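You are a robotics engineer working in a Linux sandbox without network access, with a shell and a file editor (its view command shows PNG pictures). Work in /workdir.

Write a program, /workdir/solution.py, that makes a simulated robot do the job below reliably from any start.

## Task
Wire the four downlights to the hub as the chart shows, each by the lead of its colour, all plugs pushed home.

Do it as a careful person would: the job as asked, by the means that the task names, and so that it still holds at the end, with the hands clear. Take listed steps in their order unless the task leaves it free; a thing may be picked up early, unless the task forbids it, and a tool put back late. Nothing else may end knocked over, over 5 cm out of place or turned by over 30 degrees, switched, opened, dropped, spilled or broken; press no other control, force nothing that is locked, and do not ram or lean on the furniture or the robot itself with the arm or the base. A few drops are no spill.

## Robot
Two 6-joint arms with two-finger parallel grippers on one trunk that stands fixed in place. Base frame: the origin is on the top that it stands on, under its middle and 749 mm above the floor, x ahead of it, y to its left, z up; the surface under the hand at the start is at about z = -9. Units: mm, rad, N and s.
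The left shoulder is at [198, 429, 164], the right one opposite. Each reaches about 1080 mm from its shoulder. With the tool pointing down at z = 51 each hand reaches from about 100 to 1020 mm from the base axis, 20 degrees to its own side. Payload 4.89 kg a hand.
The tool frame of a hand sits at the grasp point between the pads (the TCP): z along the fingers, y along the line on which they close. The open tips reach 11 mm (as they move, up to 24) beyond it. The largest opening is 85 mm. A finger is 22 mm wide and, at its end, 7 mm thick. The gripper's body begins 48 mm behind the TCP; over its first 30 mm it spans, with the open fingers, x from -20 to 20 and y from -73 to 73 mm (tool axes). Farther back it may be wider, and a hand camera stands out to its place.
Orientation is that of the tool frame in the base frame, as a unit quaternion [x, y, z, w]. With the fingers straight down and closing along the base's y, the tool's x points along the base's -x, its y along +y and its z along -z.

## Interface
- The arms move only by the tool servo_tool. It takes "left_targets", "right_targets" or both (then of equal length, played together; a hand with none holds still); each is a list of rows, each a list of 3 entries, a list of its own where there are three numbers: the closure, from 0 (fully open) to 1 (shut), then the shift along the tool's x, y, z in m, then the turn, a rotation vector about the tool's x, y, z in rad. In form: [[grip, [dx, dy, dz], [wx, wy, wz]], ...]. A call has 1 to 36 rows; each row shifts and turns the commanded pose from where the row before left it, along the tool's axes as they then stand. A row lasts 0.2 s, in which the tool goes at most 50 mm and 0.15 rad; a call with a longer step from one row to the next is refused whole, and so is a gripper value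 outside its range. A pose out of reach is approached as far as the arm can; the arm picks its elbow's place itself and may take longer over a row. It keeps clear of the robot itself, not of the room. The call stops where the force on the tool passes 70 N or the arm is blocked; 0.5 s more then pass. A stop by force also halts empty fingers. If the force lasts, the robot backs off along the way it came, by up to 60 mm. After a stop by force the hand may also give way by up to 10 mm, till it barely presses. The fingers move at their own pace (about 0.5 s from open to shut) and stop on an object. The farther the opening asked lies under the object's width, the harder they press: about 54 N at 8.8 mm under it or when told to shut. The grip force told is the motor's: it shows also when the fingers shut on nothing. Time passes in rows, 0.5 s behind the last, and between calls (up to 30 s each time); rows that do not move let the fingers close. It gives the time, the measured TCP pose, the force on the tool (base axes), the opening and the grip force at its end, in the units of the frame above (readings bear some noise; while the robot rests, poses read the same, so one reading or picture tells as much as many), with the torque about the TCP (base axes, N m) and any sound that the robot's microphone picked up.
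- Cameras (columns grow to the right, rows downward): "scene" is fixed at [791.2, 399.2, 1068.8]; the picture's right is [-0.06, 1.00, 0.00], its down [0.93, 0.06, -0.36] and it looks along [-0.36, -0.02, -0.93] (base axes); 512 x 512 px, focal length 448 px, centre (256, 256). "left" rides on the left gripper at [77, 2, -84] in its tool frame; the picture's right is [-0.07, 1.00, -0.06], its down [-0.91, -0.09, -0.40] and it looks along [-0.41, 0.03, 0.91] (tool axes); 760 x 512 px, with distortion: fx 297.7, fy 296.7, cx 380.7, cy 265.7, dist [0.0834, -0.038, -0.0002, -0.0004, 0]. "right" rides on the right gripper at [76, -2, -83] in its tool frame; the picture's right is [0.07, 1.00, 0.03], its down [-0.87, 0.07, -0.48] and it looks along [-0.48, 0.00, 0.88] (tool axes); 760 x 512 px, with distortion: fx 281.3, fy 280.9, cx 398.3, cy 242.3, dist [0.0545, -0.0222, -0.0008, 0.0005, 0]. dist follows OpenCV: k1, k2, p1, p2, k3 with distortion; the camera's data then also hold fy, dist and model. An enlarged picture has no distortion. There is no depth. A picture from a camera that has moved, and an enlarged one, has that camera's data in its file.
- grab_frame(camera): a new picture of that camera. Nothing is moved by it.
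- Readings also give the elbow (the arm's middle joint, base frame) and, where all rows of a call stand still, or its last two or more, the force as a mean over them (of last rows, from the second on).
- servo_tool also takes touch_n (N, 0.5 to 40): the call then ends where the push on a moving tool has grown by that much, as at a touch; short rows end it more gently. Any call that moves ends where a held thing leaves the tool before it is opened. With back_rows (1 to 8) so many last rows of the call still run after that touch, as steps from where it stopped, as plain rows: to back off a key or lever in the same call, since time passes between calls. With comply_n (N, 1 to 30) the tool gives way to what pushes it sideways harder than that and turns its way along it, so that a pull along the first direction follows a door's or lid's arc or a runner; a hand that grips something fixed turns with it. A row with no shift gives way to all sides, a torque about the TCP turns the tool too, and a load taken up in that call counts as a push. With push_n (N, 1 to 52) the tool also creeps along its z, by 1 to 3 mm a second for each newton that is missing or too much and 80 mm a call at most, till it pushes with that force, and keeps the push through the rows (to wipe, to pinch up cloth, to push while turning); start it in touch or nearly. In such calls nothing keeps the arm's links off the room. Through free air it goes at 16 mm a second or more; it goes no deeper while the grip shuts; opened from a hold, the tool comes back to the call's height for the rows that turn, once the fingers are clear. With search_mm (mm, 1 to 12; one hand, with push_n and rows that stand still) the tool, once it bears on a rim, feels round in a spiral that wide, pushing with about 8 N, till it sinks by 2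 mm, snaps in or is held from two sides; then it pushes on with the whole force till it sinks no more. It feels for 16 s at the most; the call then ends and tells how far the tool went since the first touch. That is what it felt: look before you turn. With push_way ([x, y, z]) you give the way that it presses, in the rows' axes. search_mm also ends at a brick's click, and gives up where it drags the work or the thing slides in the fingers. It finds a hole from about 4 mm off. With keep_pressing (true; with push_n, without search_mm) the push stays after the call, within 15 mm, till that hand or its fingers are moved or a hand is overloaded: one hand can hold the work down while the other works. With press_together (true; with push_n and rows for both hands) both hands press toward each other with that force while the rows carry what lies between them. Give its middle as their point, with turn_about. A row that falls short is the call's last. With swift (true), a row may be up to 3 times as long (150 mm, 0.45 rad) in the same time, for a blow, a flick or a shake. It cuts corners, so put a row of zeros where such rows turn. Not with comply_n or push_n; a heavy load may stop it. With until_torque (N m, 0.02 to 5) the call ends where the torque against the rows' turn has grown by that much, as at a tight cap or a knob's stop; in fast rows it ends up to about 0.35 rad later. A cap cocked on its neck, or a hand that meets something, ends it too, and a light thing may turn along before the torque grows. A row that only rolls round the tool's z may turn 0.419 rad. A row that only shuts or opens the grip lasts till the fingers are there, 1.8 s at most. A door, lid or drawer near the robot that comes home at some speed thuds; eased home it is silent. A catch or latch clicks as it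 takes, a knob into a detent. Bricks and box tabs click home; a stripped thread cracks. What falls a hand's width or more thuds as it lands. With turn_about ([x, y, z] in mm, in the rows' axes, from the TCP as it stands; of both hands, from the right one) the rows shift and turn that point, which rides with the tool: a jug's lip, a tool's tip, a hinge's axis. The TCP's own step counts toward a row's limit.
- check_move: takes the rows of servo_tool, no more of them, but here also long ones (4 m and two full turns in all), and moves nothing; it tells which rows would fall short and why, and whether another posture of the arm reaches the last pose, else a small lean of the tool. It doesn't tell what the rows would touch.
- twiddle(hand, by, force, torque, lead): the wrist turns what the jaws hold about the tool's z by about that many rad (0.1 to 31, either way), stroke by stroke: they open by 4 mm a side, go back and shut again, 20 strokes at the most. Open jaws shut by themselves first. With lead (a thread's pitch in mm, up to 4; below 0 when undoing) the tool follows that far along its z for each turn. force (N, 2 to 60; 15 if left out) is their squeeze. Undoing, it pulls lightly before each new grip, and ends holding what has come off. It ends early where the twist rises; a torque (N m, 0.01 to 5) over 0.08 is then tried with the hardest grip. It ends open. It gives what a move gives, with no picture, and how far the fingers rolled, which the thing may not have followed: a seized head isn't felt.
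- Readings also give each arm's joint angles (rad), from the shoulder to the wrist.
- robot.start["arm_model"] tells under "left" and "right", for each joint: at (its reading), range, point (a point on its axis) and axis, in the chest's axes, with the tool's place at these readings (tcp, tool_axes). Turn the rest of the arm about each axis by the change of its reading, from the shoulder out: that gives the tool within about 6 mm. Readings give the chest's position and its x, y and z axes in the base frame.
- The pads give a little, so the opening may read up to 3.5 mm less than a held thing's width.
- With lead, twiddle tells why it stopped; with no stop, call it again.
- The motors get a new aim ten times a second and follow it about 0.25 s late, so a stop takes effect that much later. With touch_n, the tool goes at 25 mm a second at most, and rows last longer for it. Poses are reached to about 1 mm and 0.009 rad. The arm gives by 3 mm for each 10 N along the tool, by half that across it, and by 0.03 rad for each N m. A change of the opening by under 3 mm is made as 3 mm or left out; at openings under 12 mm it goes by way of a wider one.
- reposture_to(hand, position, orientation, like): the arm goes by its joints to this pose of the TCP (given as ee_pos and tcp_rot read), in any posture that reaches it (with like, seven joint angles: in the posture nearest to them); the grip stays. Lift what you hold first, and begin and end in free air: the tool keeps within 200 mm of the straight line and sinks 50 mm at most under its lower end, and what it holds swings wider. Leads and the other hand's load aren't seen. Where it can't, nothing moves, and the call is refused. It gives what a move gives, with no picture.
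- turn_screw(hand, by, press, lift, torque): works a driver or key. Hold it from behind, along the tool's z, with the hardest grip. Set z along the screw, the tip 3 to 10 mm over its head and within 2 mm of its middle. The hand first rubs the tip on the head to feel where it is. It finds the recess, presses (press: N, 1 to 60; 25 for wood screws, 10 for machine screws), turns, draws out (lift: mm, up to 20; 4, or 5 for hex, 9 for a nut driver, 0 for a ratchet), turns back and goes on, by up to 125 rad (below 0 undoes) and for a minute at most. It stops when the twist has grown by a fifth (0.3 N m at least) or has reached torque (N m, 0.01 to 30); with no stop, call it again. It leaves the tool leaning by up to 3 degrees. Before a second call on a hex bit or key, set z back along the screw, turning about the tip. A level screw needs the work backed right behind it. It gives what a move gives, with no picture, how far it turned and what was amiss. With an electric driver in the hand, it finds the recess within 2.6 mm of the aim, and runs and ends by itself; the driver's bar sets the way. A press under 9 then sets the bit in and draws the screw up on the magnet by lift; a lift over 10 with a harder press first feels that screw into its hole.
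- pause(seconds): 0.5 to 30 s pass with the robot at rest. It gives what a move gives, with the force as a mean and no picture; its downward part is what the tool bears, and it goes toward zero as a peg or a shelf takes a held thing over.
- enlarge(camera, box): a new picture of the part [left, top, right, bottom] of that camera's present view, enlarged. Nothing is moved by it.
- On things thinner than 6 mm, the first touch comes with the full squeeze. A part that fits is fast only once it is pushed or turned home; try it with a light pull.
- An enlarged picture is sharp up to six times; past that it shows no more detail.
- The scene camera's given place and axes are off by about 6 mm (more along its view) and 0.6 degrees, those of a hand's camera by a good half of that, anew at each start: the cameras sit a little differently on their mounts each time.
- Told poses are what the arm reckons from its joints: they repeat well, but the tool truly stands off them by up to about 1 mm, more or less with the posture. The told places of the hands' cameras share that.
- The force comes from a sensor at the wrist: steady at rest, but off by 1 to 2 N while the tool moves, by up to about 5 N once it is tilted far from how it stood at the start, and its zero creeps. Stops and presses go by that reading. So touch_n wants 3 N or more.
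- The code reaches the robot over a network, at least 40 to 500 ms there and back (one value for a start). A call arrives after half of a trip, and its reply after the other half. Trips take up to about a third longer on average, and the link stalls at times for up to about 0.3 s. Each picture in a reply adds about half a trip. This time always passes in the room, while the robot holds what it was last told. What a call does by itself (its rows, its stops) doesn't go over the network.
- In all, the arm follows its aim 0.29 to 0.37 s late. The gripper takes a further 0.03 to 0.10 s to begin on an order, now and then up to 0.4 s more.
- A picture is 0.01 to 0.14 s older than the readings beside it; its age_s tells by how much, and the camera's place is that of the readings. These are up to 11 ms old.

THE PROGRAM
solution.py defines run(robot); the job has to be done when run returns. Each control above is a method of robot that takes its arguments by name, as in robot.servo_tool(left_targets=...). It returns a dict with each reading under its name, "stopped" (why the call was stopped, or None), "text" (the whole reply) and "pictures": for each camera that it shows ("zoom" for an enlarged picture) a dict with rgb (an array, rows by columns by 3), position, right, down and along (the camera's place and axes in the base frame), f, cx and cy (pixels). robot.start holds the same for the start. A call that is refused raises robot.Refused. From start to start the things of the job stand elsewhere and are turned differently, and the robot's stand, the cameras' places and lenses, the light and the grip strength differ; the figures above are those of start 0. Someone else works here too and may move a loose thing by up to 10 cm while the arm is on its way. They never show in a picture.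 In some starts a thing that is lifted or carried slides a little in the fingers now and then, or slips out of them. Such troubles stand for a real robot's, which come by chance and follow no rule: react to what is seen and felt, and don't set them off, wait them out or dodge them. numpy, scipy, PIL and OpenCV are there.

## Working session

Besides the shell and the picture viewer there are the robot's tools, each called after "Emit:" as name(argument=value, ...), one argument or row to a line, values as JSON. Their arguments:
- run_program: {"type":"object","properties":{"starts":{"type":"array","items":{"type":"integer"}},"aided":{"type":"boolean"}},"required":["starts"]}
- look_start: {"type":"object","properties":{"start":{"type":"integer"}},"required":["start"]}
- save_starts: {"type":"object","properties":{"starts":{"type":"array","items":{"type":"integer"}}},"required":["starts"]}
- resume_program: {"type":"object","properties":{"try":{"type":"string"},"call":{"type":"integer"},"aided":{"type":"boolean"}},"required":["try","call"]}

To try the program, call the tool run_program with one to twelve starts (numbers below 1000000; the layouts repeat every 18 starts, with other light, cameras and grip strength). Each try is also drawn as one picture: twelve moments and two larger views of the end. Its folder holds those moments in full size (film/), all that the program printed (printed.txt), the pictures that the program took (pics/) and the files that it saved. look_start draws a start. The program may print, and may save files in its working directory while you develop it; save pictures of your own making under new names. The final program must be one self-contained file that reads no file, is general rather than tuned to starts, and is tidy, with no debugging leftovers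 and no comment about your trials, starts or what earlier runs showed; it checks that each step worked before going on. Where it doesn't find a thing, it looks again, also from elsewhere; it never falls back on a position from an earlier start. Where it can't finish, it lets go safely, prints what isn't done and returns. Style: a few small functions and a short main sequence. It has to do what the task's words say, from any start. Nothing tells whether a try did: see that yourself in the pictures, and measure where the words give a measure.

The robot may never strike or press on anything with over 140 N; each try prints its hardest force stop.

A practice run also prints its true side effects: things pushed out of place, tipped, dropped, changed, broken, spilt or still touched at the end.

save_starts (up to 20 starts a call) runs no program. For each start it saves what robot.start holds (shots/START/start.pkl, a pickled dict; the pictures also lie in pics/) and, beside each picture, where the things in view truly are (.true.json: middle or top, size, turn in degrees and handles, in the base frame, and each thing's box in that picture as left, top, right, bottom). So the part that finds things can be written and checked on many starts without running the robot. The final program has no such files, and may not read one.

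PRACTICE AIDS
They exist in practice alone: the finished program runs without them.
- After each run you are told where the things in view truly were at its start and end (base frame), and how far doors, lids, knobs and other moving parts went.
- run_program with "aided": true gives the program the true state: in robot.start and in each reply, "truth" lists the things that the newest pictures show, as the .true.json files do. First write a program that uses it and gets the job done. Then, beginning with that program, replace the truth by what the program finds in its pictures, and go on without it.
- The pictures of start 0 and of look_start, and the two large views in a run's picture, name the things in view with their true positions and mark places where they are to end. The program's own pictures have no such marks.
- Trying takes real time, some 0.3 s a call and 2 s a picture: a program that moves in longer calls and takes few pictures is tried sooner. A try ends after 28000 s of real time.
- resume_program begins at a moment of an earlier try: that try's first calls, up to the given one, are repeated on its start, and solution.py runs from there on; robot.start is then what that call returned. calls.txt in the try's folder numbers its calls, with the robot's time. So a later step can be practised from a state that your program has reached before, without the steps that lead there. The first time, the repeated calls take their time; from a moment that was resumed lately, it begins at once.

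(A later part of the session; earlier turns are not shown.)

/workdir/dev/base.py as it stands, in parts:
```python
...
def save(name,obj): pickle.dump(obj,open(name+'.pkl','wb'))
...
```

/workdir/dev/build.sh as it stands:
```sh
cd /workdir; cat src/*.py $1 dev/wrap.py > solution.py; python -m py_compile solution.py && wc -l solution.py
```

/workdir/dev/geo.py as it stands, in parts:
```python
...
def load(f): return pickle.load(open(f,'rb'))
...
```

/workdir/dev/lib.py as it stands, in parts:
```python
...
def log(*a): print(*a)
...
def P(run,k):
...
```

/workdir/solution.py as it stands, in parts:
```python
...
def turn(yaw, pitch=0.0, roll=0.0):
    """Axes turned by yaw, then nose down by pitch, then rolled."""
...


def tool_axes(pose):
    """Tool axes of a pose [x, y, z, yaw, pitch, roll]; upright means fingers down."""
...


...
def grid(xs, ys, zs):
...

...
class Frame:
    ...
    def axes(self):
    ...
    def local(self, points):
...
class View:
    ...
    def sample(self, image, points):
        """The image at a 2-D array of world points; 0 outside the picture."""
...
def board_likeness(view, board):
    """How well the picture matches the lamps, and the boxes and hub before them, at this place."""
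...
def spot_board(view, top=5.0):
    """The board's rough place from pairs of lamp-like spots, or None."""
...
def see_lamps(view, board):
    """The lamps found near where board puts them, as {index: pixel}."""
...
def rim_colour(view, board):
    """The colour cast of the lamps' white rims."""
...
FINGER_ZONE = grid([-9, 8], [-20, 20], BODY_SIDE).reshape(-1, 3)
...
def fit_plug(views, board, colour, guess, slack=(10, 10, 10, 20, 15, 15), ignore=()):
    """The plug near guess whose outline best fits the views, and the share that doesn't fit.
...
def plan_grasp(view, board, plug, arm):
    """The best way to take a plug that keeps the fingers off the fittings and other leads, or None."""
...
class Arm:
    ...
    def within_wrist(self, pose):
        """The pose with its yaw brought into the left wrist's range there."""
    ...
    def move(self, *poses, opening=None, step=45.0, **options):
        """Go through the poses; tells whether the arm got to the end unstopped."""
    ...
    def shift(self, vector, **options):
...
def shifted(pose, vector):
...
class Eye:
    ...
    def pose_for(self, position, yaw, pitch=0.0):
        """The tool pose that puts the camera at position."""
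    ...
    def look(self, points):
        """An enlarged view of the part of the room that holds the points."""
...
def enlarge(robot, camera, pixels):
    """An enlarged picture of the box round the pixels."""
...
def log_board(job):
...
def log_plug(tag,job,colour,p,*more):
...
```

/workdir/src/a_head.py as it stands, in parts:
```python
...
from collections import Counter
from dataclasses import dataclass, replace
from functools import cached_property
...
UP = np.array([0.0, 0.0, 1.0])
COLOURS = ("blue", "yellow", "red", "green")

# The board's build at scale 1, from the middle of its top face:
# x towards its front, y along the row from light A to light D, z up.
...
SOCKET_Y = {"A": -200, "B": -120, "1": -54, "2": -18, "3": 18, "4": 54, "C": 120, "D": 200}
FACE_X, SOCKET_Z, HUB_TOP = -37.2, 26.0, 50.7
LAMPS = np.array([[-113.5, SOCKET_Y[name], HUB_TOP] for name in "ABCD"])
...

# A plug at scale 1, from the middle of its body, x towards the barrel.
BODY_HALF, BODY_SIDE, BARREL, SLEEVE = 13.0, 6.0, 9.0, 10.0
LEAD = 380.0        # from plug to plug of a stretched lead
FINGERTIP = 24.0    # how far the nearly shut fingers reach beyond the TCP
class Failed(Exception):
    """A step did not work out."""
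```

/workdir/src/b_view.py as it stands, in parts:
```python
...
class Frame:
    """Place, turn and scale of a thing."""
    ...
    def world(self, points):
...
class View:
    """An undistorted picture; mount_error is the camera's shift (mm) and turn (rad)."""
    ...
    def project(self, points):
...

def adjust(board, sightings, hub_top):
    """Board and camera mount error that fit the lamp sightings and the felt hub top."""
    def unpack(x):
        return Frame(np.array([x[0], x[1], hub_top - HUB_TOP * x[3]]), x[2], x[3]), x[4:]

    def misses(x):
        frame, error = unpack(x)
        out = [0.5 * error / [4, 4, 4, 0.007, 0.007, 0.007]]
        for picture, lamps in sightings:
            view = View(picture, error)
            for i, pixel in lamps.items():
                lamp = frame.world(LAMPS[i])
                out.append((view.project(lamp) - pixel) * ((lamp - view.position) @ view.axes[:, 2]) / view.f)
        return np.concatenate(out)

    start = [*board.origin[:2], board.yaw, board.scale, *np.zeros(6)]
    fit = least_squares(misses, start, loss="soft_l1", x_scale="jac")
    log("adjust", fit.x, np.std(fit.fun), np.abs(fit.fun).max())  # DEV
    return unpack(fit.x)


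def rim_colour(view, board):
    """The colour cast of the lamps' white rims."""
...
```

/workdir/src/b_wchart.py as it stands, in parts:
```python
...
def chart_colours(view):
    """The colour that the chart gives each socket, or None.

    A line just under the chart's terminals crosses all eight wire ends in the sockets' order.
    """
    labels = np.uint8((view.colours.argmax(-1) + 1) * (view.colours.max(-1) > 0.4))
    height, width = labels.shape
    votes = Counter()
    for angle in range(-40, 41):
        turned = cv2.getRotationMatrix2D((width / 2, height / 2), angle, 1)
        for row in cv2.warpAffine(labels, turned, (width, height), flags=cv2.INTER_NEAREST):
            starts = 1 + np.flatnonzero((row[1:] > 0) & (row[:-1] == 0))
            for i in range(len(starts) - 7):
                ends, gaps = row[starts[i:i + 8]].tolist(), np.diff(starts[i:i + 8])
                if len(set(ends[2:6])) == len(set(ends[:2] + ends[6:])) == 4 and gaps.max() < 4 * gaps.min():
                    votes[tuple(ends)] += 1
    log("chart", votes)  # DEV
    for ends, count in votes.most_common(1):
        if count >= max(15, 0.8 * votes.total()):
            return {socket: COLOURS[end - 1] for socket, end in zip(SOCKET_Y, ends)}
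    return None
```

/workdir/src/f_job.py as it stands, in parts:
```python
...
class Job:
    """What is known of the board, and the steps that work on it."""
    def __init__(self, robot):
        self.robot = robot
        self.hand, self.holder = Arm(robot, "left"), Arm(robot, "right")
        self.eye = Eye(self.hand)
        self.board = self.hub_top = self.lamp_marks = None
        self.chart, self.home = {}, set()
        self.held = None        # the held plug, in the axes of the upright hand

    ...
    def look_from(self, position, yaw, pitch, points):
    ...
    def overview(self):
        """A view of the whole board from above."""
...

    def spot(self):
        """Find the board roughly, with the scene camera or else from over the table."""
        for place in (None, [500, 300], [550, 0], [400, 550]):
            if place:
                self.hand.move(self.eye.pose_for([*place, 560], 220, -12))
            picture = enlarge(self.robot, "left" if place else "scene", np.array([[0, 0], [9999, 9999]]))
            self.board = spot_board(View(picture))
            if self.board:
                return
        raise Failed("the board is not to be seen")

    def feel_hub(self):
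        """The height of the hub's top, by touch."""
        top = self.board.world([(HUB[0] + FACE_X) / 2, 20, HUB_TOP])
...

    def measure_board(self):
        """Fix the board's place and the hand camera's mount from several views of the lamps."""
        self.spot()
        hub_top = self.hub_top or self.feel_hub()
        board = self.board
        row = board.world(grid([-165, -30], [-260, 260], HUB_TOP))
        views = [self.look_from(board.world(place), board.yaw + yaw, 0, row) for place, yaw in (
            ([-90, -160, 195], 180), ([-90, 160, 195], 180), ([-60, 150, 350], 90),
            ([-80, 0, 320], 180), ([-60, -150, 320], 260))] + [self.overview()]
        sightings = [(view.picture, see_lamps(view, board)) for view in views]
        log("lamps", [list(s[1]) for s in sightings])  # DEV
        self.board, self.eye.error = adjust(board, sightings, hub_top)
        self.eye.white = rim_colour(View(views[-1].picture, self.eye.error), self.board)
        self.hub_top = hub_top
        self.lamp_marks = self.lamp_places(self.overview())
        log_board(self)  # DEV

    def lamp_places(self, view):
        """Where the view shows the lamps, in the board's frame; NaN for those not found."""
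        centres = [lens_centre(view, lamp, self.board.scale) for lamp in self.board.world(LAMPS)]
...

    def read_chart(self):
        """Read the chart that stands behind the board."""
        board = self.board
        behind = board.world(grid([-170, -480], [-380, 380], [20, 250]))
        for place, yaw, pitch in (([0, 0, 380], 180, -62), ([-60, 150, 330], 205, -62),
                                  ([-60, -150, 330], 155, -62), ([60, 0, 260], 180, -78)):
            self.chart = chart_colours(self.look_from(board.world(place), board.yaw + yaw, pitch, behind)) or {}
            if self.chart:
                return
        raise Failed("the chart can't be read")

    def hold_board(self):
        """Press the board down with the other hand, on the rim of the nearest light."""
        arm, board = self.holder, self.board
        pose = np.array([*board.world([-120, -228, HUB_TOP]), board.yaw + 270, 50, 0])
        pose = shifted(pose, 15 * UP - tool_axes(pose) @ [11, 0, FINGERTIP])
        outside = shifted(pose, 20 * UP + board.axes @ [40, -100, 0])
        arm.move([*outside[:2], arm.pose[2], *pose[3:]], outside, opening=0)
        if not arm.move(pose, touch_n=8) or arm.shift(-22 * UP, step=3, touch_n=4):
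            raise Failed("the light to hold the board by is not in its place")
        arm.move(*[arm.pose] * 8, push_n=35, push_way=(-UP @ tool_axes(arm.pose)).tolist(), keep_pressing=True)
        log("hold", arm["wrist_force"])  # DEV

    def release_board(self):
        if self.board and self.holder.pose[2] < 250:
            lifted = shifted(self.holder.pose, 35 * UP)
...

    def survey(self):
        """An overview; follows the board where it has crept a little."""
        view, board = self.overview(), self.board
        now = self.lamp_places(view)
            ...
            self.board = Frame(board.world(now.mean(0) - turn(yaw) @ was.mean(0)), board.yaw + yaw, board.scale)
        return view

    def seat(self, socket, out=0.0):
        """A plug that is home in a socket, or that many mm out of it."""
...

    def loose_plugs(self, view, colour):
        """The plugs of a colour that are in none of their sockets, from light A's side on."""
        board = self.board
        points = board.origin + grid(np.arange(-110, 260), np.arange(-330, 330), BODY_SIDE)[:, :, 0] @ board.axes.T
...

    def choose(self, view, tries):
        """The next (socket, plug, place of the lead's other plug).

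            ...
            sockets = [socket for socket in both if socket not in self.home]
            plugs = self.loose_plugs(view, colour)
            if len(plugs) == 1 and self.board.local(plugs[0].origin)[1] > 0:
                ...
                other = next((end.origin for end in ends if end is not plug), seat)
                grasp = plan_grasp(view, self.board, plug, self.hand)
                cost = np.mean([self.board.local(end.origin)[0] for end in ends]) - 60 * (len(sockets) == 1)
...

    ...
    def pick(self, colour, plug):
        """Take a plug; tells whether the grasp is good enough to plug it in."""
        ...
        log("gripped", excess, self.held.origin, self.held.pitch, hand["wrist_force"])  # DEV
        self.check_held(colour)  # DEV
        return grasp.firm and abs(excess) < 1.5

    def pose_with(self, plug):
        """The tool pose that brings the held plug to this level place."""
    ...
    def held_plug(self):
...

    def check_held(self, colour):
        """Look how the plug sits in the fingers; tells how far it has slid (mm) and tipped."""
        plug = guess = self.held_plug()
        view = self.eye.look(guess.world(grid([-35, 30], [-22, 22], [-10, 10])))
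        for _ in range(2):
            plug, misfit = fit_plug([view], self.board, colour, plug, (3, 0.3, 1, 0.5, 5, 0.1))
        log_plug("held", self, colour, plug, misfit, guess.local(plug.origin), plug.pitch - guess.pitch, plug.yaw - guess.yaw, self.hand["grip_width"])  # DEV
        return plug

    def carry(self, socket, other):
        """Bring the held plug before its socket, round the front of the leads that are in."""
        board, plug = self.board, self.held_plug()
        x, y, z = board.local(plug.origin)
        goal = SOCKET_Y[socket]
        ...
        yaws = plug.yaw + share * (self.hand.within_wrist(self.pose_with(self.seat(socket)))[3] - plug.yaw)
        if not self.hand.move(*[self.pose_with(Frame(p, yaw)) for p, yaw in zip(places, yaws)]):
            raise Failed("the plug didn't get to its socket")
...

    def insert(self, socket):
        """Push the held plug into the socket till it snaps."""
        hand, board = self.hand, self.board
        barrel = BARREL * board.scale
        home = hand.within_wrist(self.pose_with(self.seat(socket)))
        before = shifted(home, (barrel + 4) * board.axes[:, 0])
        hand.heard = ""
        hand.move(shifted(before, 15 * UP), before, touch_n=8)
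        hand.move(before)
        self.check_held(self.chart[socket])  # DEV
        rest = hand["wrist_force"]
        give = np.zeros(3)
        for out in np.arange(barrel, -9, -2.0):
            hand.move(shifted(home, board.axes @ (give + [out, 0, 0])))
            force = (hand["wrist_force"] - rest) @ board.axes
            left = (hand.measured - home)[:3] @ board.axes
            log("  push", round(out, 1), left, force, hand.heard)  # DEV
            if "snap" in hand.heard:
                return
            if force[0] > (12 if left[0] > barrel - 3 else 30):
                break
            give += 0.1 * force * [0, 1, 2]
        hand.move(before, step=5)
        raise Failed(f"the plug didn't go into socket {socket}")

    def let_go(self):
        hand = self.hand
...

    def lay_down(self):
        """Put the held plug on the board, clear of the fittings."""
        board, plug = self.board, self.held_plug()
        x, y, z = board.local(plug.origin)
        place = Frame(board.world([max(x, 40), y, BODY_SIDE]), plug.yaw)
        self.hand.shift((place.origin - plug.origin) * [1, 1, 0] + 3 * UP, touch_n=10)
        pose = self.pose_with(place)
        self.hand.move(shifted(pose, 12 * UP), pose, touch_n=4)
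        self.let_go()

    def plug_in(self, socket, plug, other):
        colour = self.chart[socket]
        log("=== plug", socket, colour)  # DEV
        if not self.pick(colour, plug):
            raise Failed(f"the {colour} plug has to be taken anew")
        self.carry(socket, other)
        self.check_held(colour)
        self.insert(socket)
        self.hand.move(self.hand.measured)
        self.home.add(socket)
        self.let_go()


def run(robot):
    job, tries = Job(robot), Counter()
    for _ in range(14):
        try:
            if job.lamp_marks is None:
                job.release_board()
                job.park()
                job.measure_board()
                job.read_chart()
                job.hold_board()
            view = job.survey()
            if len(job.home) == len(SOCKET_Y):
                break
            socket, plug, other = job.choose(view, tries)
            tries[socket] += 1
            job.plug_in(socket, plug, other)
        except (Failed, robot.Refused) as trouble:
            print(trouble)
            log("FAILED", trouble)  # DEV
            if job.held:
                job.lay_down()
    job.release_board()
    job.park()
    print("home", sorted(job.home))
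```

```bash
cd /workdir && export PYTHONPATH=dev:$PYTHONPATH; cat > dev/ed.py <<'EOF'
import re
class F:
    def __init__(s,p): s.p='/workdir/src/'+p; s.t=open(s.p).read()
    def __enter__(s): return s
    def __exit__(s,*a):
        if a[0] is None: open(s.p,'w').write(s.t)
    def rep(s,a,b):
        assert s.t.count(a)==1,(s.t.count(a),a); s.t=s.t.replace(a,b)
    def fn(s,name,new):
        m=re.search(r'^( *)def '+name+r'\(.*?(?=\n+(?: {0,%d}\S)|\Z)'%len(re.search(r'^( *)def '+name+r'\(',s.t,re.M).group(1)),s.t,re.M|re.S)
        tail=s.t[m.end():]
        s.t=s.t[:m.start()]+new.strip('\n')+(tail if new.strip() else tail.lstrip('\n'))
        if not s.t.endswith('\n'): s.t+='\n'
EOF
python - <<'EOF'
from ed import F
with F('a_head.py') as f:
    f.rep('''
# A plug at scale 1''','''# Where the other hand holds the board down for each socket: nearly in line with the push.
HOLD_SPOTS = {"A": (-120, -231), "B": (-113, -168), "1": (-82, -120), "2": (-113, -88),
              "3": (-88, -40), "4": (-88, -5), "C": (-88, 58), "D": (-82, 120)}

# A plug at scale 1''')
    f.rep('''COLOURS = ("blue", "yellow", "red", "green")
''','''COLOURS = ("blue", "yellow", "red", "green")
VIVID = np.float32([0.36, 0.52, 0.5, 0.24])    # from where on each stands out from wood and shade
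''')
with F('b_view.py') as f:
    f.fn('colours','''
    def vividness(self):
        """How vivid each of COLOURS is in each pixel."""
        r, g, b = cv2.split(cv2.GaussianBlur(self.rgb, (0, 0), 0.7))
        top = np.maximum(np.maximum(r, g), b) + 8
        return np.dstack([b - (r + g) / 2, np.minimum(r, 1.2 * g) - 1.3 * b,
                          r - np.maximum(g, b), g - np.maximum(r, b)]) / top[..., None]

    @cached_property
    def colours(self):
        """How much each pixel has each of COLOURS, from 0 to 1."""
        return np.clip(0.5 + (self.vividness - VIVID) / 0.2, 0, 1)
''')
    f.fn('adjust','''
def adjust(board, sightings, hub_top):
    """Board and camera mount error that fit the lamp sightings and the felt hub top."""
    def unpack(x):
        return Frame(np.array([x[0], x[1], hub_top - HUB_TOP * x[3]]), x[2], x[3]), x[4:]

    def misses(x):
        frame, error = unpack(x)
        out = [0.3 * error / [3, 3, 7, 0.007, 0.007, 0.007]]
        for picture, lamps in sightings:
            view = View(picture, error)
            out += [(view.project(frame.world(LAMPS[i])) - pixel) * 200 / view.f for i, pixel in lamps.items()]
        return np.concatenate(out)

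    start = [*board.origin[:2], board.yaw, board.scale, *np.zeros(6)]
    fit = least_squares(misses, start, loss="soft_l1", f_scale=0.5, x_scale="jac")
    log("adjust", np.std(fit.fun), np.abs(fit.fun).max())  # DEV
    counts = Counter(i for _, lamps in sightings for i in lamps)
    if min(counts[i] for i in range(len(LAMPS))) < 2 or np.mean(np.abs(fit.fun) > 1.5) > 0.06:
        raise Failed("the views of the board don't agree")
    return unpack(fit.x)
''')
with F('b_wchart.py') as f:
    f.rep("    labels = np.uint8((view.colours.argmax(-1) + 1) * (view.colours.max(-1) > 0.4))\n",
    "    strength = view.vividness / VIVID\n    labels = np.uint8((strength.argmax(-1) + 1) * (strength.max(-1) > 0.55))\n")
EOF
cat > dev/t10.py <<'EOF'
from lib import *
import time,sys
ims=[]
for a in sys.argv[1:]:
    run,k=a.split(':'); v=View(P(run,int(k)),white=load(f'runs/{run}/cal.pkl')[4]); t=time.time(); r=chart_colours(v); print(r is not None,time.time()-t)
    s=v.vividness/VIVID; ims.append(np.uint8([[0,0,0],[0,80,255],[255,255,0],[255,0,0],[0,255,0]])[(s.argmax(-1)+1)*(s.max(-1)>.55)][:400])
Image.fromarray(np.hstack(ims[:2])).save('v/m.png')
EOF
python dev/t10.py 010_start15:21 010_start3:21 010_start15:23 010_start15:25 010_start15:17
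```

```text
chart Counter({(2, 1, 1, 2, 3, 4, 4, 3): 37})
True 0.5368483066558838
chart Counter({(2, 1, 1, 2, 3, 4, 4, 3): 37})
True 0.818671464920044
chart Counter({(2, 1, 1, 2, 3, 4, 4, 3): 44, (1, 2, 1, 2, 3, 4, 4, 3): 5})
True 0.4691596031188965
chart Counter({(2, 1, 1, 2, 3, 4, 4, 3): 47})
True 0.43567681312561035
chart Counter()
False 0.4771726131439209
```

View /workdir/v/m.png

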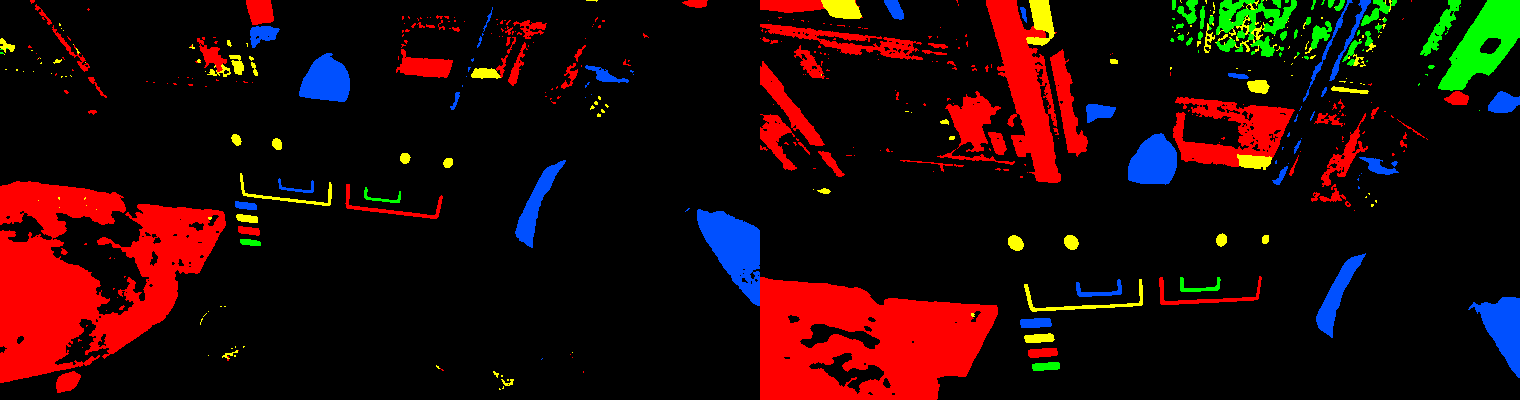

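```bash
cd /workdir && export PYTHONPATH=dev:$PYTHONPATH; python - <<'EOF'
from ed import F
with F('f_job.py') as f:
    f.rep("self.board = self.hub_top = self.lamp_marks = None","self.board = self.hub_top = self.lamp_marks = self.plan = None")
    f.fn('park','''
    def raise_hands(self):
        """Both hands up, and the holding one out to its own side."""
        for arm in (self.hand, self.holder):
            arm.shift(max(0, 360 - arm.pose[2]) * UP, opening=20)
        self.holder.move([560, -250, 340, self.holder.pose[3], 0, 0])
''')
    f.fn('spot','''
    def spot(self):
        """Find the board roughly, with the scene camera or else from over the table."""
        for place in (None, [450, 250], [500, 0], [450, 450]):
            if place:
                self.hand.move(self.eye.pose_for([*place, 560], 220, -12))
            picture = enlarge(self.robot, "left" if place else "scene", np.array([[0, 0], [9999, 9999]]))
            board = spot_board(View(picture))
            log("spot", place, board and board_likeness(View(picture), board))  # DEV
            if board:
                return board
        raise Failed("the board is not to be seen")
''')
    f.fn('measure_board','''
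    def measure_board(self):
        """Fix the board's place and the hand camera's mount from several views of the lamps."""
        board = self.board = self.spot()
        hub_top = self.hub_top or self.feel_hub()
        views = []
        for y, yaw in ((-160, 180), (-160, 270), (-160, 110), (160, 90), (160, 180)):
            pair = board.world(grid([-165, -60], [y - 100, y + 100], HUB_TOP))
            place = board.world([LAMPS[0, 0], y, HUB_TOP]) + turn(board.yaw + yaw) @ [35, 0, 150 if yaw == 180 else 190]
            views.append(self.look_from(place, board.yaw + yaw, 0, pair))
        views.append(self.overview())
        sightings = [(view.picture, see_lamps(view, board)) for view in views]
        log("lamps", [list(s[1]) for s in sightings])  # DEV
        self.board, self.eye.error = adjust(board, sightings, hub_top)
        self.eye.white = rim_colour(View(views[-1].picture, self.eye.error), self.board)
        self.hub_top = hub_top
        self.lamp_marks = self.lamp_places(self.overview())
        log_board(self)  # DEV
''')
    f.fn('read_chart','''
    def read_chart(self):
        """The colour for each socket, from the chart that stands behind the board."""
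        board = self.board
        behind = board.world(grid([-290, -420], [-350, 350], [40, 240]))
        for place, yaw, pitch in (([-20, -20, 350], 180, -62), ([-60, -150, 330], 155, -62),
                                  ([-60, 100, 330], 195, -62), ([60, 0, 260], 180, -75)):
            chart = chart_colours(self.look_from(board.world(place), board.yaw + yaw, pitch, behind))
            if chart:
                return chart
        raise Failed("the chart can't be read")
''')
    f.fn('hold_board','''
    def holder_pose(self, spot=(-120, -285), lift=0.0):
        """The holding hand, leaning in along the row of lights, with its fingertips over a spot."""
        pose = np.array([*self.board.world([*spot, HUB_TOP]), self.board.yaw + 270, 40, 0])
        return shifted(pose, lift * UP - tool_axes(pose) @ [11, 0, FINGERTIP])

    def ready_holder(self):
        waiting = self.holder_pose(lift=20)
        self.holder.move(shifted(waiting, 170 * UP), waiting, opening=0)

    @contextmanager
    def board_held(self, socket):
        """Keep the board pressed down, so that a push into the socket can't slide it."""
        arm = self.holder
        above = self.holder_pose(HOLD_SPOTS[socket], 16)
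        try:
            arm.move(above, shifted(above, -10 * UP))
            if np.linalg.norm((arm.measured - above)[:2]) > 5 or arm.shift(-14 * UP, step=3, touch_n=4):
                raise Failed("the other hand found no hold on the board")
            arm.move(*[arm.pose] * 8, push_n=40, push_way=(-UP @ tool_axes(arm.pose)).tolist(), keep_pressing=True)
            log("hold", arm["wrist_force"] @ self.board.axes)  # DEV
            yield
        finally:
            arm.shift(15 * UP, step=5)
            arm.move([*arm.pose[:2], *above[2:]], self.holder_pose(lift=20))
''')
    f.fn('release_board','')
    f.rep("        return view\n\n    def seat","        self.plan = view\n\n    def seat")
    f.rep('"""An overview; follows','"""Take a new overview, and follow')
    f.rep("def loose_plugs(self, view, colour):","def loose_plugs(self, colour):")
    f.rep('''from light A's side on."""
        board = self.board''','''from light A's side on."""
        board, view = self.board, self.plan''')
    f.rep("def choose(self, view, tries):","def choose(self, tries):")
    f.rep("self.loose_plugs(view, colour)","self.loose_plugs(colour)")
    f.rep("grasp = plan_grasp(view, self.board, plug, self.hand)","grasp = plan_grasp(self.plan, self.board, plug, self.hand)")
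    f.rep('''        self.check_held(colour)  # DEV
        return grasp''','''        return grasp''')
    f.fn('check_held','''
    def check_held(self, colour):
        """Look whether the plug still sits in the fingers as it was taken."""
        plug = guess = self.held_plug()
        view = self.eye.look(guess.world(grid([-35, 30], [-22, 22], [-10, 10])))
        for _ in range(2):
            plug, misfit = fit_plug([view], self.board, colour, plug, (3, 1, 1, 1, 8, 0.1), [FINGER_ZONE])
        sight = (guess.origin - view.position) / np.linalg.norm(guess.origin - view.position)
        slid = np.cross(plug.origin - guess.origin, sight) @ guess.axes[:, 1]
        log_plug("held", self, colour, plug, misfit, guess.local(plug.origin), "slid", slid, self.hand["grip_width"])  # DEV
        if misfit > 0.3 or abs(slid) > 1.8 or abs(plug.pitch - guess.pitch) > 7:
            raise Failed(f"the {colour} plug has shifted in the fingers")
''')
    f.rep('''        if not self.hand.move(*[self.pose_with(Frame(p, yaw)) for p, yaw in zip(places, yaws)]):''',
          '''        if not self.hand.move(*[self.pose_with(Frame(p, yaw)) for p, yaw in zip(places, yaws)], touch_n=8):''')
    f.fn('insert','''
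    def insert(self, socket):
        """Push the held plug into the socket, giving way sideways, till it snaps."""
        hand, board = self.hand, self.board
        barrel = BARREL * board.scale
        home = hand.within_wrist(self.pose_with(self.seat(socket)))
        before = shifted(home, (barrel + 4) * board.axes[:, 0])
        hand.move([*before[:2], hand.pose[2], *before[3:]], before, touch_n=8)
        hand.move(before)
        with self.board_held(socket):
            hand.heard, rest, give = "", hand["wrist_force"], np.zeros(3)
            for out in np.arange(barrel - 1, -18, -2.5):
                hand.move(shifted(home, board.axes @ (give + [out, 0, 0])))
                force = (hand["wrist_force"] - rest) @ board.axes
                to_go = (hand.measured - home)[:3] @ board.axes[:, 0]
                log("  push", round(out, 1), (hand.measured - home)[:3] @ board.axes, force, hand.heard)  # DEV
                if "snap" in hand.heard:
                    hand.move(hand.measured)
                    self.home.add(socket)
                    return
                if force[0] > (15 if to_go > barrel - 2.5 else 45) or to_go < -5:
                    break
                give += 0.1 * force * [0, 1, 2]
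            hand.move(before, step=5)
        raise Failed(f"the plug didn't go into socket {socket}")
''')
    f.fn('lay_down','''
    def lay_down(self):
        """Put the held plug on a free part of the board."""
        board, plug = self.board, self.held_plug()
        if self.hand["grip_width"] > 1.5:
            points = board.world(grid(np.arange(35, 130, 2), np.arange(-200, 200, 2), BODY_SIDE)[:, :, 0])
            room = 2 * ndimage.distance_transform_edt(self.plan.sample(self.plan.colours, points).max(-1) < 0.2)
            score = np.minimum(room, 28) - 0.15 * np.linalg.norm(points - plug.origin, axis=-1)
            pose = self.hand.within_wrist(self.pose_with(Frame(points.reshape(-1, 3)[score.argmax()], plug.yaw)))
            away = shifted(self.hand.pose, board.axes @ [5, 0, max(0, 25 - board.local(plug.origin)[2])])
            if self.hand.move(away, shifted(pose, 20 * UP), touch_n=10):
                self.hand.move(pose, touch_n=4)
        self.let_go()
''')
    f.fn('plug_in','''
    def plug_in(self, socket, plug, other):
        colour = self.chart[socket]
        log("=== plug", socket, colour)  # DEV
        if not self.pick(colour, plug):
            raise Failed(f"the {colour} plug has to be taken anew")
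        if np.linalg.norm(self.held_plug().origin - self.seat(socket, 5).origin) > 7:
            self.carry(socket, other)
            self.check_held(colour)
        self.insert(socket)
        self.let_go()

    def verify(self):
        """Look at each plug from close by, and strike out those that are not home."""
        board = self.board
        for group in ("AB", "1234", "CD"):
            seats = np.array([self.seat(socket).origin for socket in group])
            around = seats[:, None] + grid([-45, 45], [-45, 45], 0).reshape(-1, 3) @ board.axes.T
            view = self.look_from(seats.mean(0) + board.axes @ [15, 0, 200], board.yaw + 180, -14, around)
            for socket in group:
                seat = self.seat(socket)
                plug, misfit = fit_plug([view], board, self.chart[socket], seat, (5, 1, 0.1, 2, 0.1, 0.1))
                log("verify", socket, seat.local(plug.origin), misfit)  # DEV
                if misfit > 0.3 or seat.local(plug.origin)[0] < -2:
                    self.home.discard(socket)
''')
    f.fn('run','''
def run(robot):
    job, tries = Job(robot), Counter()
    for _ in range(14):
        try:
            if job.lamp_marks is None:
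                job.raise_hands()
                job.measure_board()
                job.ready_holder()
            job.chart = job.chart or job.read_chart()
            if job.home == set(SOCKET_Y):
                job.verify()
                if job.home == set(SOCKET_Y):
                    break
            job.survey()
            socket, plug, other = job.choose(tries)
            tries[socket] += 1
            job.plug_in(socket, plug, other)
        except (Failed, robot.Refused) as trouble:
            print(trouble)
            log("FAILED", trouble)  # DEV
            if job.held:
                job.lay_down()
    job.survey()  # DEV
    job.raise_hands()
    print("home", sorted(job.home))
''')
with F('a_head.py') as f:
    f.rep("from dataclasses","from contextlib import contextmanager\nfrom dataclasses")
EOF
sh dev/build.sh; python -m pyflakes solution.py 2>/dev/null | head
```

```text
928 solution.py
```

Emit:
run_program(
  starts=[15,3,9,10],
  aided=true,
)

```text
start 15: the program ran to its end; ended at 498 s after 294 calls; force stops 0; side effects: none; picture: runs/012_start15/film.png
truly, at the start (base frame, mm): blue lead middle [526.0, 275.0, 7.0]; blue plug middle [642.0, 136.0, 10.0], turned 75.0 degrees; blue plug middle [409.0, 422.0, 10.0], turned -111.0 degrees; yellow lead middle [551.0, 348.0, 7.0]; yellow plug middle [680.0, 206.0, 10.0], turned -27.0 degrees; yellow plug middle [433.0, 499.0, 10.0], turned -64.0 degrees; red lead middle [544.0, 312.0, 8.0]; red plug middle [667.0, 164.0, 10.0], turned -50.0 degrees; red plug middle [421.0, 460.0, 10.0], turned -51.0 degrees; green lead middle [450.0, 264.0, 7.0]; green plug middle [593.0, 138.0, 10.0], turned 3.0 degrees; green plug middle [322.0, 406.0, 10.0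], turned -26.0 degrees; wiring chart middle [243.0, -10.0, 115.0], turned 127.0 degrees; downlight board middle [453.0, 249.0, 25.0], turned 130.0 degrees
truly, at the end (base frame, mm): blue lead middle [577.0, 216.0, 18.0]; blue plug middle [517.0, 132.0, 32.0], turned -110.0 degrees; blue plug middle [471.0, 187.0, 32.0], turned 40.0 degrees; yellow lead middle [569.0, 208.0, 24.0]; yellow plug middle [571.0, 67.0, 32.0], turned 29.0 degrees; yellow plug middle [447.0, 217.0, 32.0], turned 126.0 degrees; red lead middle [434.0, 374.0, 23.0]; red plug middle [422.0, 246.0, 31.0], turned -134.0 degrees; red plug middle [298.0, 395.0, 32.0], turned 103.0 degrees; green lead middle [454.0, 368.0, 18.0]; green plug middle [398.0, 275.0, 31.0], turned -114.0 degrees; green plug middle [352.0, 331.0, 31.0], turned -40.0 degrees; downlight board middle [454.0, 248.0, 25.0], turned 130.0 degrees
the plug didn't go into socket 1
home ['1', '2', '3', '4', 'A', 'B', 'C', 'D']

start 3: the program ran to its end; ended at 620 s after 314 calls; force stops 0; side effects: none; picture: runs/012_start3/film.png
truly, at the start (base frame, mm): blue lead middle [550.0, 322.0, 14.0]; blue plug middle [691.0, 222.0, 17.0], turned 115.0 degrees; blue plug middle [393.0, 392.0, 17.0], turned 171.0 degrees; yellow lead middle [562.0, 403.0, 14.0]; yellow plug middle [699.0, 295.0, 17.0], turned 98.0 degrees; yellow plug middle [437.0, 538.0, 17.0], turned 152.0 degrees; red lead middle [576.0, 341.0, 14.0]; red plug middle [730.0, 230.0, 17.0], turned 105.0 degrees; red plug middle [434.0, 464.0, 17.0], turned 178.0 degrees; green lead middle [504.0, 329.0, 14.0]; green plug middle [620.0, 186.0, 17.0], turned 172.0 degrees; green plug middle [367.0, 452.0, 17.0], turned 156.0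 degrees; wiring chart middle [307.0, 47.0, 130.0], turned 148.0 degrees; downlight board middle [503.0, 286.0, 32.0], turned 139.0 degrees
truly, at the end (base frame, mm): blue lead middle [601.0, 271.0, 25.0]; blue plug middle [597.0, 182.0, 39.0], turned -51.0 degrees; blue plug middle [544.0, 230.0, 39.0], turned -35.0 degrees; yellow lead middle [637.0, 250.0, 38.0]; yellow plug middle [660.0, 128.0, 39.0], turned -41.0 degrees; yellow plug middle [515.0, 254.0, 39.0], turned -170.0 degrees; red lead middle [475.0, 408.0, 25.0]; red plug middle [486.0, 279.0, 39.0], turned -103.0 degrees; red plug middle [341.0, 405.0, 38.0], turned 72.0 degrees; green lead middle [541.0, 313.0, 25.0]; green plug middle [589.0, 281.0, 21.0], turned 79.0 degrees; green plug middle [405.0, 349.0, 39.0], turned -21.0 degrees; downlight board middle [517.0, 285.0, 32.0], turned 139.0 degrees
the green plug has shifted in the fingers
the green plug has shifted in the fingers
the green plug has shifted in the fingers
something is in the way of the green plug
something is in the way of the green plug
the green plug has to be taken anew
the plug didn't get to its socket
home ['1', '2', '3', 'A', 'B', 'C', 'D']

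start 9: the program ran to its end; ended at 467 s after 257 calls; force stops 0; side effects: none; picture: runs/012_start9/film.png
truly, at the start (base frame, mm): blue lead middle [548.0, 365.0, 11.0]; blue plug middle [680.0, 223.0, 13.0], turned -54.0 degrees; blue plug middle [405.0, 496.0, 13.0], turned -34.0 degrees; yellow lead middle [558.0, 433.0, 11.0]; yellow plug middle [665.0, 273.0, 13.0], turned -150.0 degrees; yellow plug middle [429.0, 576.0, 13.0], turned -40.0 degrees; red lead middle [575.0, 430.0, 13.0]; red plug middle [700.0, 298.0, 13.0], turned -5.0 degrees; red plug middle [436.0, 521.0, 13.0], turned -180.0 degrees; green lead middle [479.0, 336.0, 11.0]; green plug middle [600.0, 213.0, 13.0], turned -79.0 degrees; green plug middle [317.0, 437.0, 13.0], turned -42.0 degrees; wiring chart middle [251.0, 64.0, 122.0], turned 149.0 degrees; downlight board middle [472.0, 319.0, 29.0], turned 136.0 degrees
truly, at the end (base frame, mm): blue lead middle [598.0, 304.0, 23.0]; blue plug middle [552.0, 204.0, 36.0], turned -142.0 degrees; blue plug middle [497.0, 257.0, 36.0], turned 60.0 degrees; yellow lead middle [599.0, 285.0, 28.0]; yellow plug middle [616.0, 143.0, 36.0], turned -137.0 degrees; yellow plug middle [468.0, 285.0, 36.0], turned 49.0 degrees; red lead middle [430.0, 449.0, 29.0]; red plug middle [439.0, 313.0, 36.0], turned -95.0 degrees; red plug middle [292.0, 455.0, 36.0], turned -162.0 degrees; green lead middle [453.0, 444.0, 23.0]; green plug middle [410.0, 341.0, 36.0], turned -100.0 degrees; green plug middle [356.0, 394.0, 36.0], turned 99.0 degrees; downlight board middle [473.0, 318.0, 29.0], turned 136.0 degrees
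home ['1', '2', '3', '4', 'A', 'B', 'C', 'D']

start 10: the program ran to its end; ended at 679 s after 378 calls; force stops 0; side effects: none; picture: runs/012_start10/film.png
truly, at the start (base frame, mm): blue lead middle [616.0, 352.0, 18.0]; blue plug middle [766.0, 238.0, 19.0], turned 137.0 degrees; blue plug middle [512.0, 504.0, 19.0], turned 168.0 degrees; yellow lead middle [643.0, 446.0, 19.0]; yellow plug middle [775.0, 329.0, 19.0], turned 15.0 degrees; yellow plug middle [546.0, 609.0, 19.0], turned -71.0 degrees; red lead middle [667.0, 390.0, 16.0]; red plug middle [794.0, 268.0, 19.0], turned 36.0 degrees; red plug middle [539.0, 513.0, 19.0], turned -9.0 degrees; green lead middle [581.0, 396.0, 16.0]; green plug middle [670.0, 254.0, 19.0], turned -97.0 degrees; green plug middle [476.0, 531.0, 19.0], turned -125.0 degrees; wiring chart middle [296.0, 141.0, 126.0], turned 123.0 degrees; downlight board middle [568.0, 351.0, 34.0], turned 131.0 degrees
truly, at the end (base frame, mm): blue lead middle [684.0, 334.0, 29.0]; blue plug middle [639.0, 231.0, 41.0], turned -105.0 degrees; blue plug middle [590.0, 287.0, 41.0], turned 27.0 degrees; yellow lead middle [692.0, 308.0, 34.0]; yellow plug middle [697.0, 165.0, 41.0], turned -76.0 degrees; yellow plug middle [564.0, 317.0, 41.0], turned 27.0 degrees; red lead middle [547.0, 461.0, 29.0]; red plug middle [540.0, 347.0, 42.0], turned -50.0 degrees; red plug middle [407.0, 499.0, 41.0], turned -51.0 degrees; green lead middle [558.0, 411.0, 32.0]; green plug middle [513.0, 377.0, 41.0], turned -180.0 degrees; green plug middle [463.0, 433.0, 41.0], turned 131.0 degrees; downlight board middle [572.0, 349.0, 34.0], turned 131.0 degrees
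the plug didn't go into socket B
the plug didn't go into socket B
the plug didn't go into socket 3
the plug didn't go into socket 3
the plug didn't get to its socket
the red plug has shifted in the fingers
home ['1', '2', '3', '4', 'A', 'B', 'C', 'D']
```

```bash
cd /workdir; cat > dev/lg.sh <<'EOF'
# brief log
grep -vE " found | push |survey|hold \[|stopped in row . \(right|stopped in row [0-9]+ \(right|carried|choices" /workdir/runs/$1/log.txt | cut -c1-${2:-165}
EOF
sh dev/lg.sh 012_start3 | grep -vE "gripped -?0\.[0-9]|down -?0\." | head -75
```

```text
[4 4.9] spot None 0.79
[6 13.0]   > stopped in row 12 (left hand): the force on the tool changed by as much as was asked; the commanded pose now l
[18 35.7] lamps [[0, 1], [0, 1], [0, 1], [2, 3], [2, 3], [0, 1, 2, 3]]
[18 35.7] adjust 0.19 0.56
[20 37.6] board [503.32 286.64  11.23] 48.58 1.06 err [-0.02  1.36 -0.01  0.07 -0.36  0.03] white [1.09 0.95 0.96] ([503.0, 286.0, 32.0], 139.0, [509.0, 329.0, 66.0]
[23 46.2] chart Counter({(2, 1, 1, 2, 3, 4, 4, 3): 40, (4, 2, 4, 2, 3, 1, 1, 3): 2, (1, 3, 3, 1, 4, 2, 2, 4): 1, (4, 2, 4, 1, 2, 3, 1, 3): 1, (4, 2, 4, 1, 2, 3, 3, 1
[25 49.8] === plug C green
[29 56.2] inspect green [ 31.98 199.96   8.46] [88.8  -0.3  -3.03] 0.01 true [-0.44  0.1  -3.21] tilt 90
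[29 56.2] grasp [-1.91 -0.88 16.61] [0. 0. 0.] 21.73 0.0 True
[34 70.9] held green [  9.01 120.34  44.17] [179.53  -0.58   0.04] 0.01 [ 1.04 -0.26 -0.12] slid 0.96 12.9 true [-1.27  0.28 -3.07] tilt 90
[47 91.0]   > heard: snap
[54 102.4] === plug 4 green
[58 108.6] inspect green [   0.13 -154.13    8.08] [-91.72   0.3   -2.1 ] 0.01 true [ 0.42 -0.42 -2.8 ] tilt 90
[58 108.6] grasp [-2.1   2.53 18.26] [ -0.   0. -10.] 21.73 1.0 True
[63 130.3] held green [ 9.02 54.47 45.2 ] [-178.63    7.37    0.01] 0.03 [ 0.96 -0.35  0.14] slid 0.74 13.3 true [-0.4   0.53 -1.17] tilt 90
[63 130.3] FAILED the green plug has shifted in the fingers
[65 138.3]   > stopped in row 1 (left hand): the force on the tool changed by as much as was asked; the commanded pose now li
[69 144.0] === plug 4 green
[73 149.3] inspect green [ 35.93 149.89  12.12] [-168.42    0.76    0.99] 0.02 true [-0.37 -0.6  -3.09] tilt 86
[73 149.3] grasp [-2.22 -1.71 17.09] [ 0.  0. 10.] 17.73 2.39 True
[78 164.9] held green [ 7.68 54.79 44.4 ] [-179.81   -1.82    0.28] 0.04 [ 2.31 -0.65 -0.46] slid 2.28 13.3 true [-2.58  0.21 -5.32] tilt 88
[78 164.9] FAILED the green plug has shifted in the fingers
[80 169.5]   > stopped in row 1 (left hand): the force on the tool changed by as much as was asked; the commanded pose now li
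[84 174.8] === plug 4 green
[88 180.1] inspect green [35.26 50.21 16.53] [-164.41  -13.11   48.53] 0.03 true [ -0.49  -1.5  -10.76] tilt 86
[88 180.1] grasp [-2.   12.46 11.01] [  0.   -13.11   0.  ] 17.73 0.64 True
[93 191.5] held green [ 7.84 53.69 44.61] [177.91  35.03  -0.05] 0.1 [ 2.44  0.12 -0.39] slid 2.32 12.9 true [-5.9  -0.26 -9.55] tilt 73
[93 191.5] FAILED the green plug has shifted in the fingers
[95 197.4]   > stopped in row 1 (left hand): the force on the tool changed by as much as was asked; the commanded pose now li
[99 202.8] === plug B blue
[103 209.6] inspect blue [  71.98 -176.79    8.53] [-84.35  -0.51  -5.82] 0.03 true [ 0.38  0.47 -3.28] tilt 90
[103 209.6] grasp [-1.85 -1.69 16.54] [0. 0. 0.] 21.73 0.0 True
[108 224.1] held blue [   8.41 -119.42   45.05] [179.99  -1.39   0.19] 0.02 [ 1.64 -0.11 -0.14] slid 1.48 12.9 true [-0.88  0.3  -3.01] tilt 89
[120 242.4]   > heard: snap
[127 252.7] === plug 1 blue
[131 258.4] inspect blue [ -6.84 170.18   8.42] [113.99  -0.18  -0.99] 0.01 true [-0.94  0.33 -3.17] tilt 90
[131 258.4] grasp [-1.95 -0.29 16.63] [0. 0. 0.] 17.73 0.5 True
[136 281.0] held blue [  8.91 -54.02  45.28] [179.58   0.98   0.1 ] 0.03 [ 0.58 -0.23  0.29] slid 0.31 12.9 true [-1.19 -0.44 -3.26] tilt 90
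[149 300.5]   > heard: snap
[156 311.1] === plug 4 green
[160 316.6] inspect green [ 30.34 -10.87   9.71] [117.16   3.62  -7.98] 0.01 true [-0.12 -0.21 -2.53] tilt 87
[160 316.6] grasp [ 1.   -1.5  17.83] [0.   3.62 0.  ] 17.73 4.11 True
[162 322.5]   > stopped in row 2 (left hand): the force on the tool changed by as much as was asked; the commanded pose now li
[162 322.5] down 8.3 [ 0.21  0.64  8.32  0.1   0.18 -0.12] [0.5 0.6 1.5] 17.8
[163 323.6] FAILED something is in the way of the green plug
[165 326.7] === plug 4 green
[169 332.4] inspect green [ 28.39 -12.5    9.87] [121.08   3.    -5.44] 0.01 true [-0.26  0.08 -2.7 ] tilt 86
[169 332.4] grasp [ 0.1  -0.63 17.05] [0. 0. 0.] 17.73 3.9 True
[171 338.3]   > stopped in row 2 (left hand): the force on the tool changed by as much as was asked; the commanded pose now li
[171 338.3] down 8.07 [ 0.67  0.22  8.07 -0.   -0.1   0.12] [0.3 0.5 1.5] 17.8
[172 339.4] FAILED something is in the way of the green plug
[174 342.3] === plug 3 red
[178 349.2] inspect red [ 102.33 -195.65    9.66] [-74.97   0.25   2.72] 0.01 true [-0.06 -0.58 -4.48] tilt 90
[178 349.2] grasp [-2.07  0.79 16.61] [0. 0. 0.] 21.73 0.0 True
[183 376.8] held red [ 8.87 18.74 44.74] [-179.94   -1.92    0.16] 0.02 [ 1.6  -0.25 -0.38] slid 1.61 12.9 true [-2.3   0.34 -3.68] tilt 90
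[196 397.0]   > heard: snap
[203 407.3] === plug D red
[207 413.7] inspect red [ 70.07 207.75   8.03] [94.47  0.68 -4.54] 0.01 true [-0.02 -0.33 -2.74] tilt 90
[207 413.7] grasp [-2.2  -1.32 16.58] [0. 0. 0.] 21.73 0.0 True
[212 427.1] held red [  9.35 200.14  44.59] [179.49  -0.64  -0.34] 0.01 [ 0.67  0.05 -0.14] slid 0.66 12.9 true [-1.16 -0.05 -2.52] tilt 91
[224 446.6]   > heard: snap
[231 458.7] === plug 4 green
[235 464.1] inspect green [ 26.81 -13.44   9.7 ] [124.01   2.6   -6.06] 0.01 true [ 0.1  -0.02 -2.52] tilt 87
[235 464.1] grasp [ 0.21 -0.83 17.21] [0. 0. 0.] 17.73 5.54 True
[237 469.9]   > stopped in row 2 (left hand): the force on the tool changed by as much as was asked; the commanded pose now li
[237 469.9] down 7.67 [ 0.68  0.14  7.67 -0.03 -0.01 -0.11] [0.7 0.4 1.8] 17.8
[238 471.3] gripped -11.23 [ -0.36  -0.   -26.78] 2.5 [0.2 1.4 2.6]
[238 471.3] FAILED the green plug has to be taken anew
[242 477.0] === plug 4 green
[246 482.3] inspect green [ 21.56 -18.06   9.76] [136.66   3.18  -4.51] 0.01 true [ 0.16  0.54 -3.58] tilt 86
[246 482.3] grasp [ 1.   -2.39 17.61] [0.   3.18 0.  ] 17.73 8.34 True
[248 488.2] down 1.95 [ 0.59  1.19  1.99 -0.08  0.04 -0.2 ] [1.  0.6 5.7] 18.1
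[250 491.3]   > stopped in row 2 (left hand): the force on the tool changed by as much as was asked; the commanded pose now li
[250 491.3] FAILED the plug didn't get to its socket
[251 494.8]   > stopped in row 3 (left hand): the force on the tool changed by as much as was asked; the commanded pose now li
```

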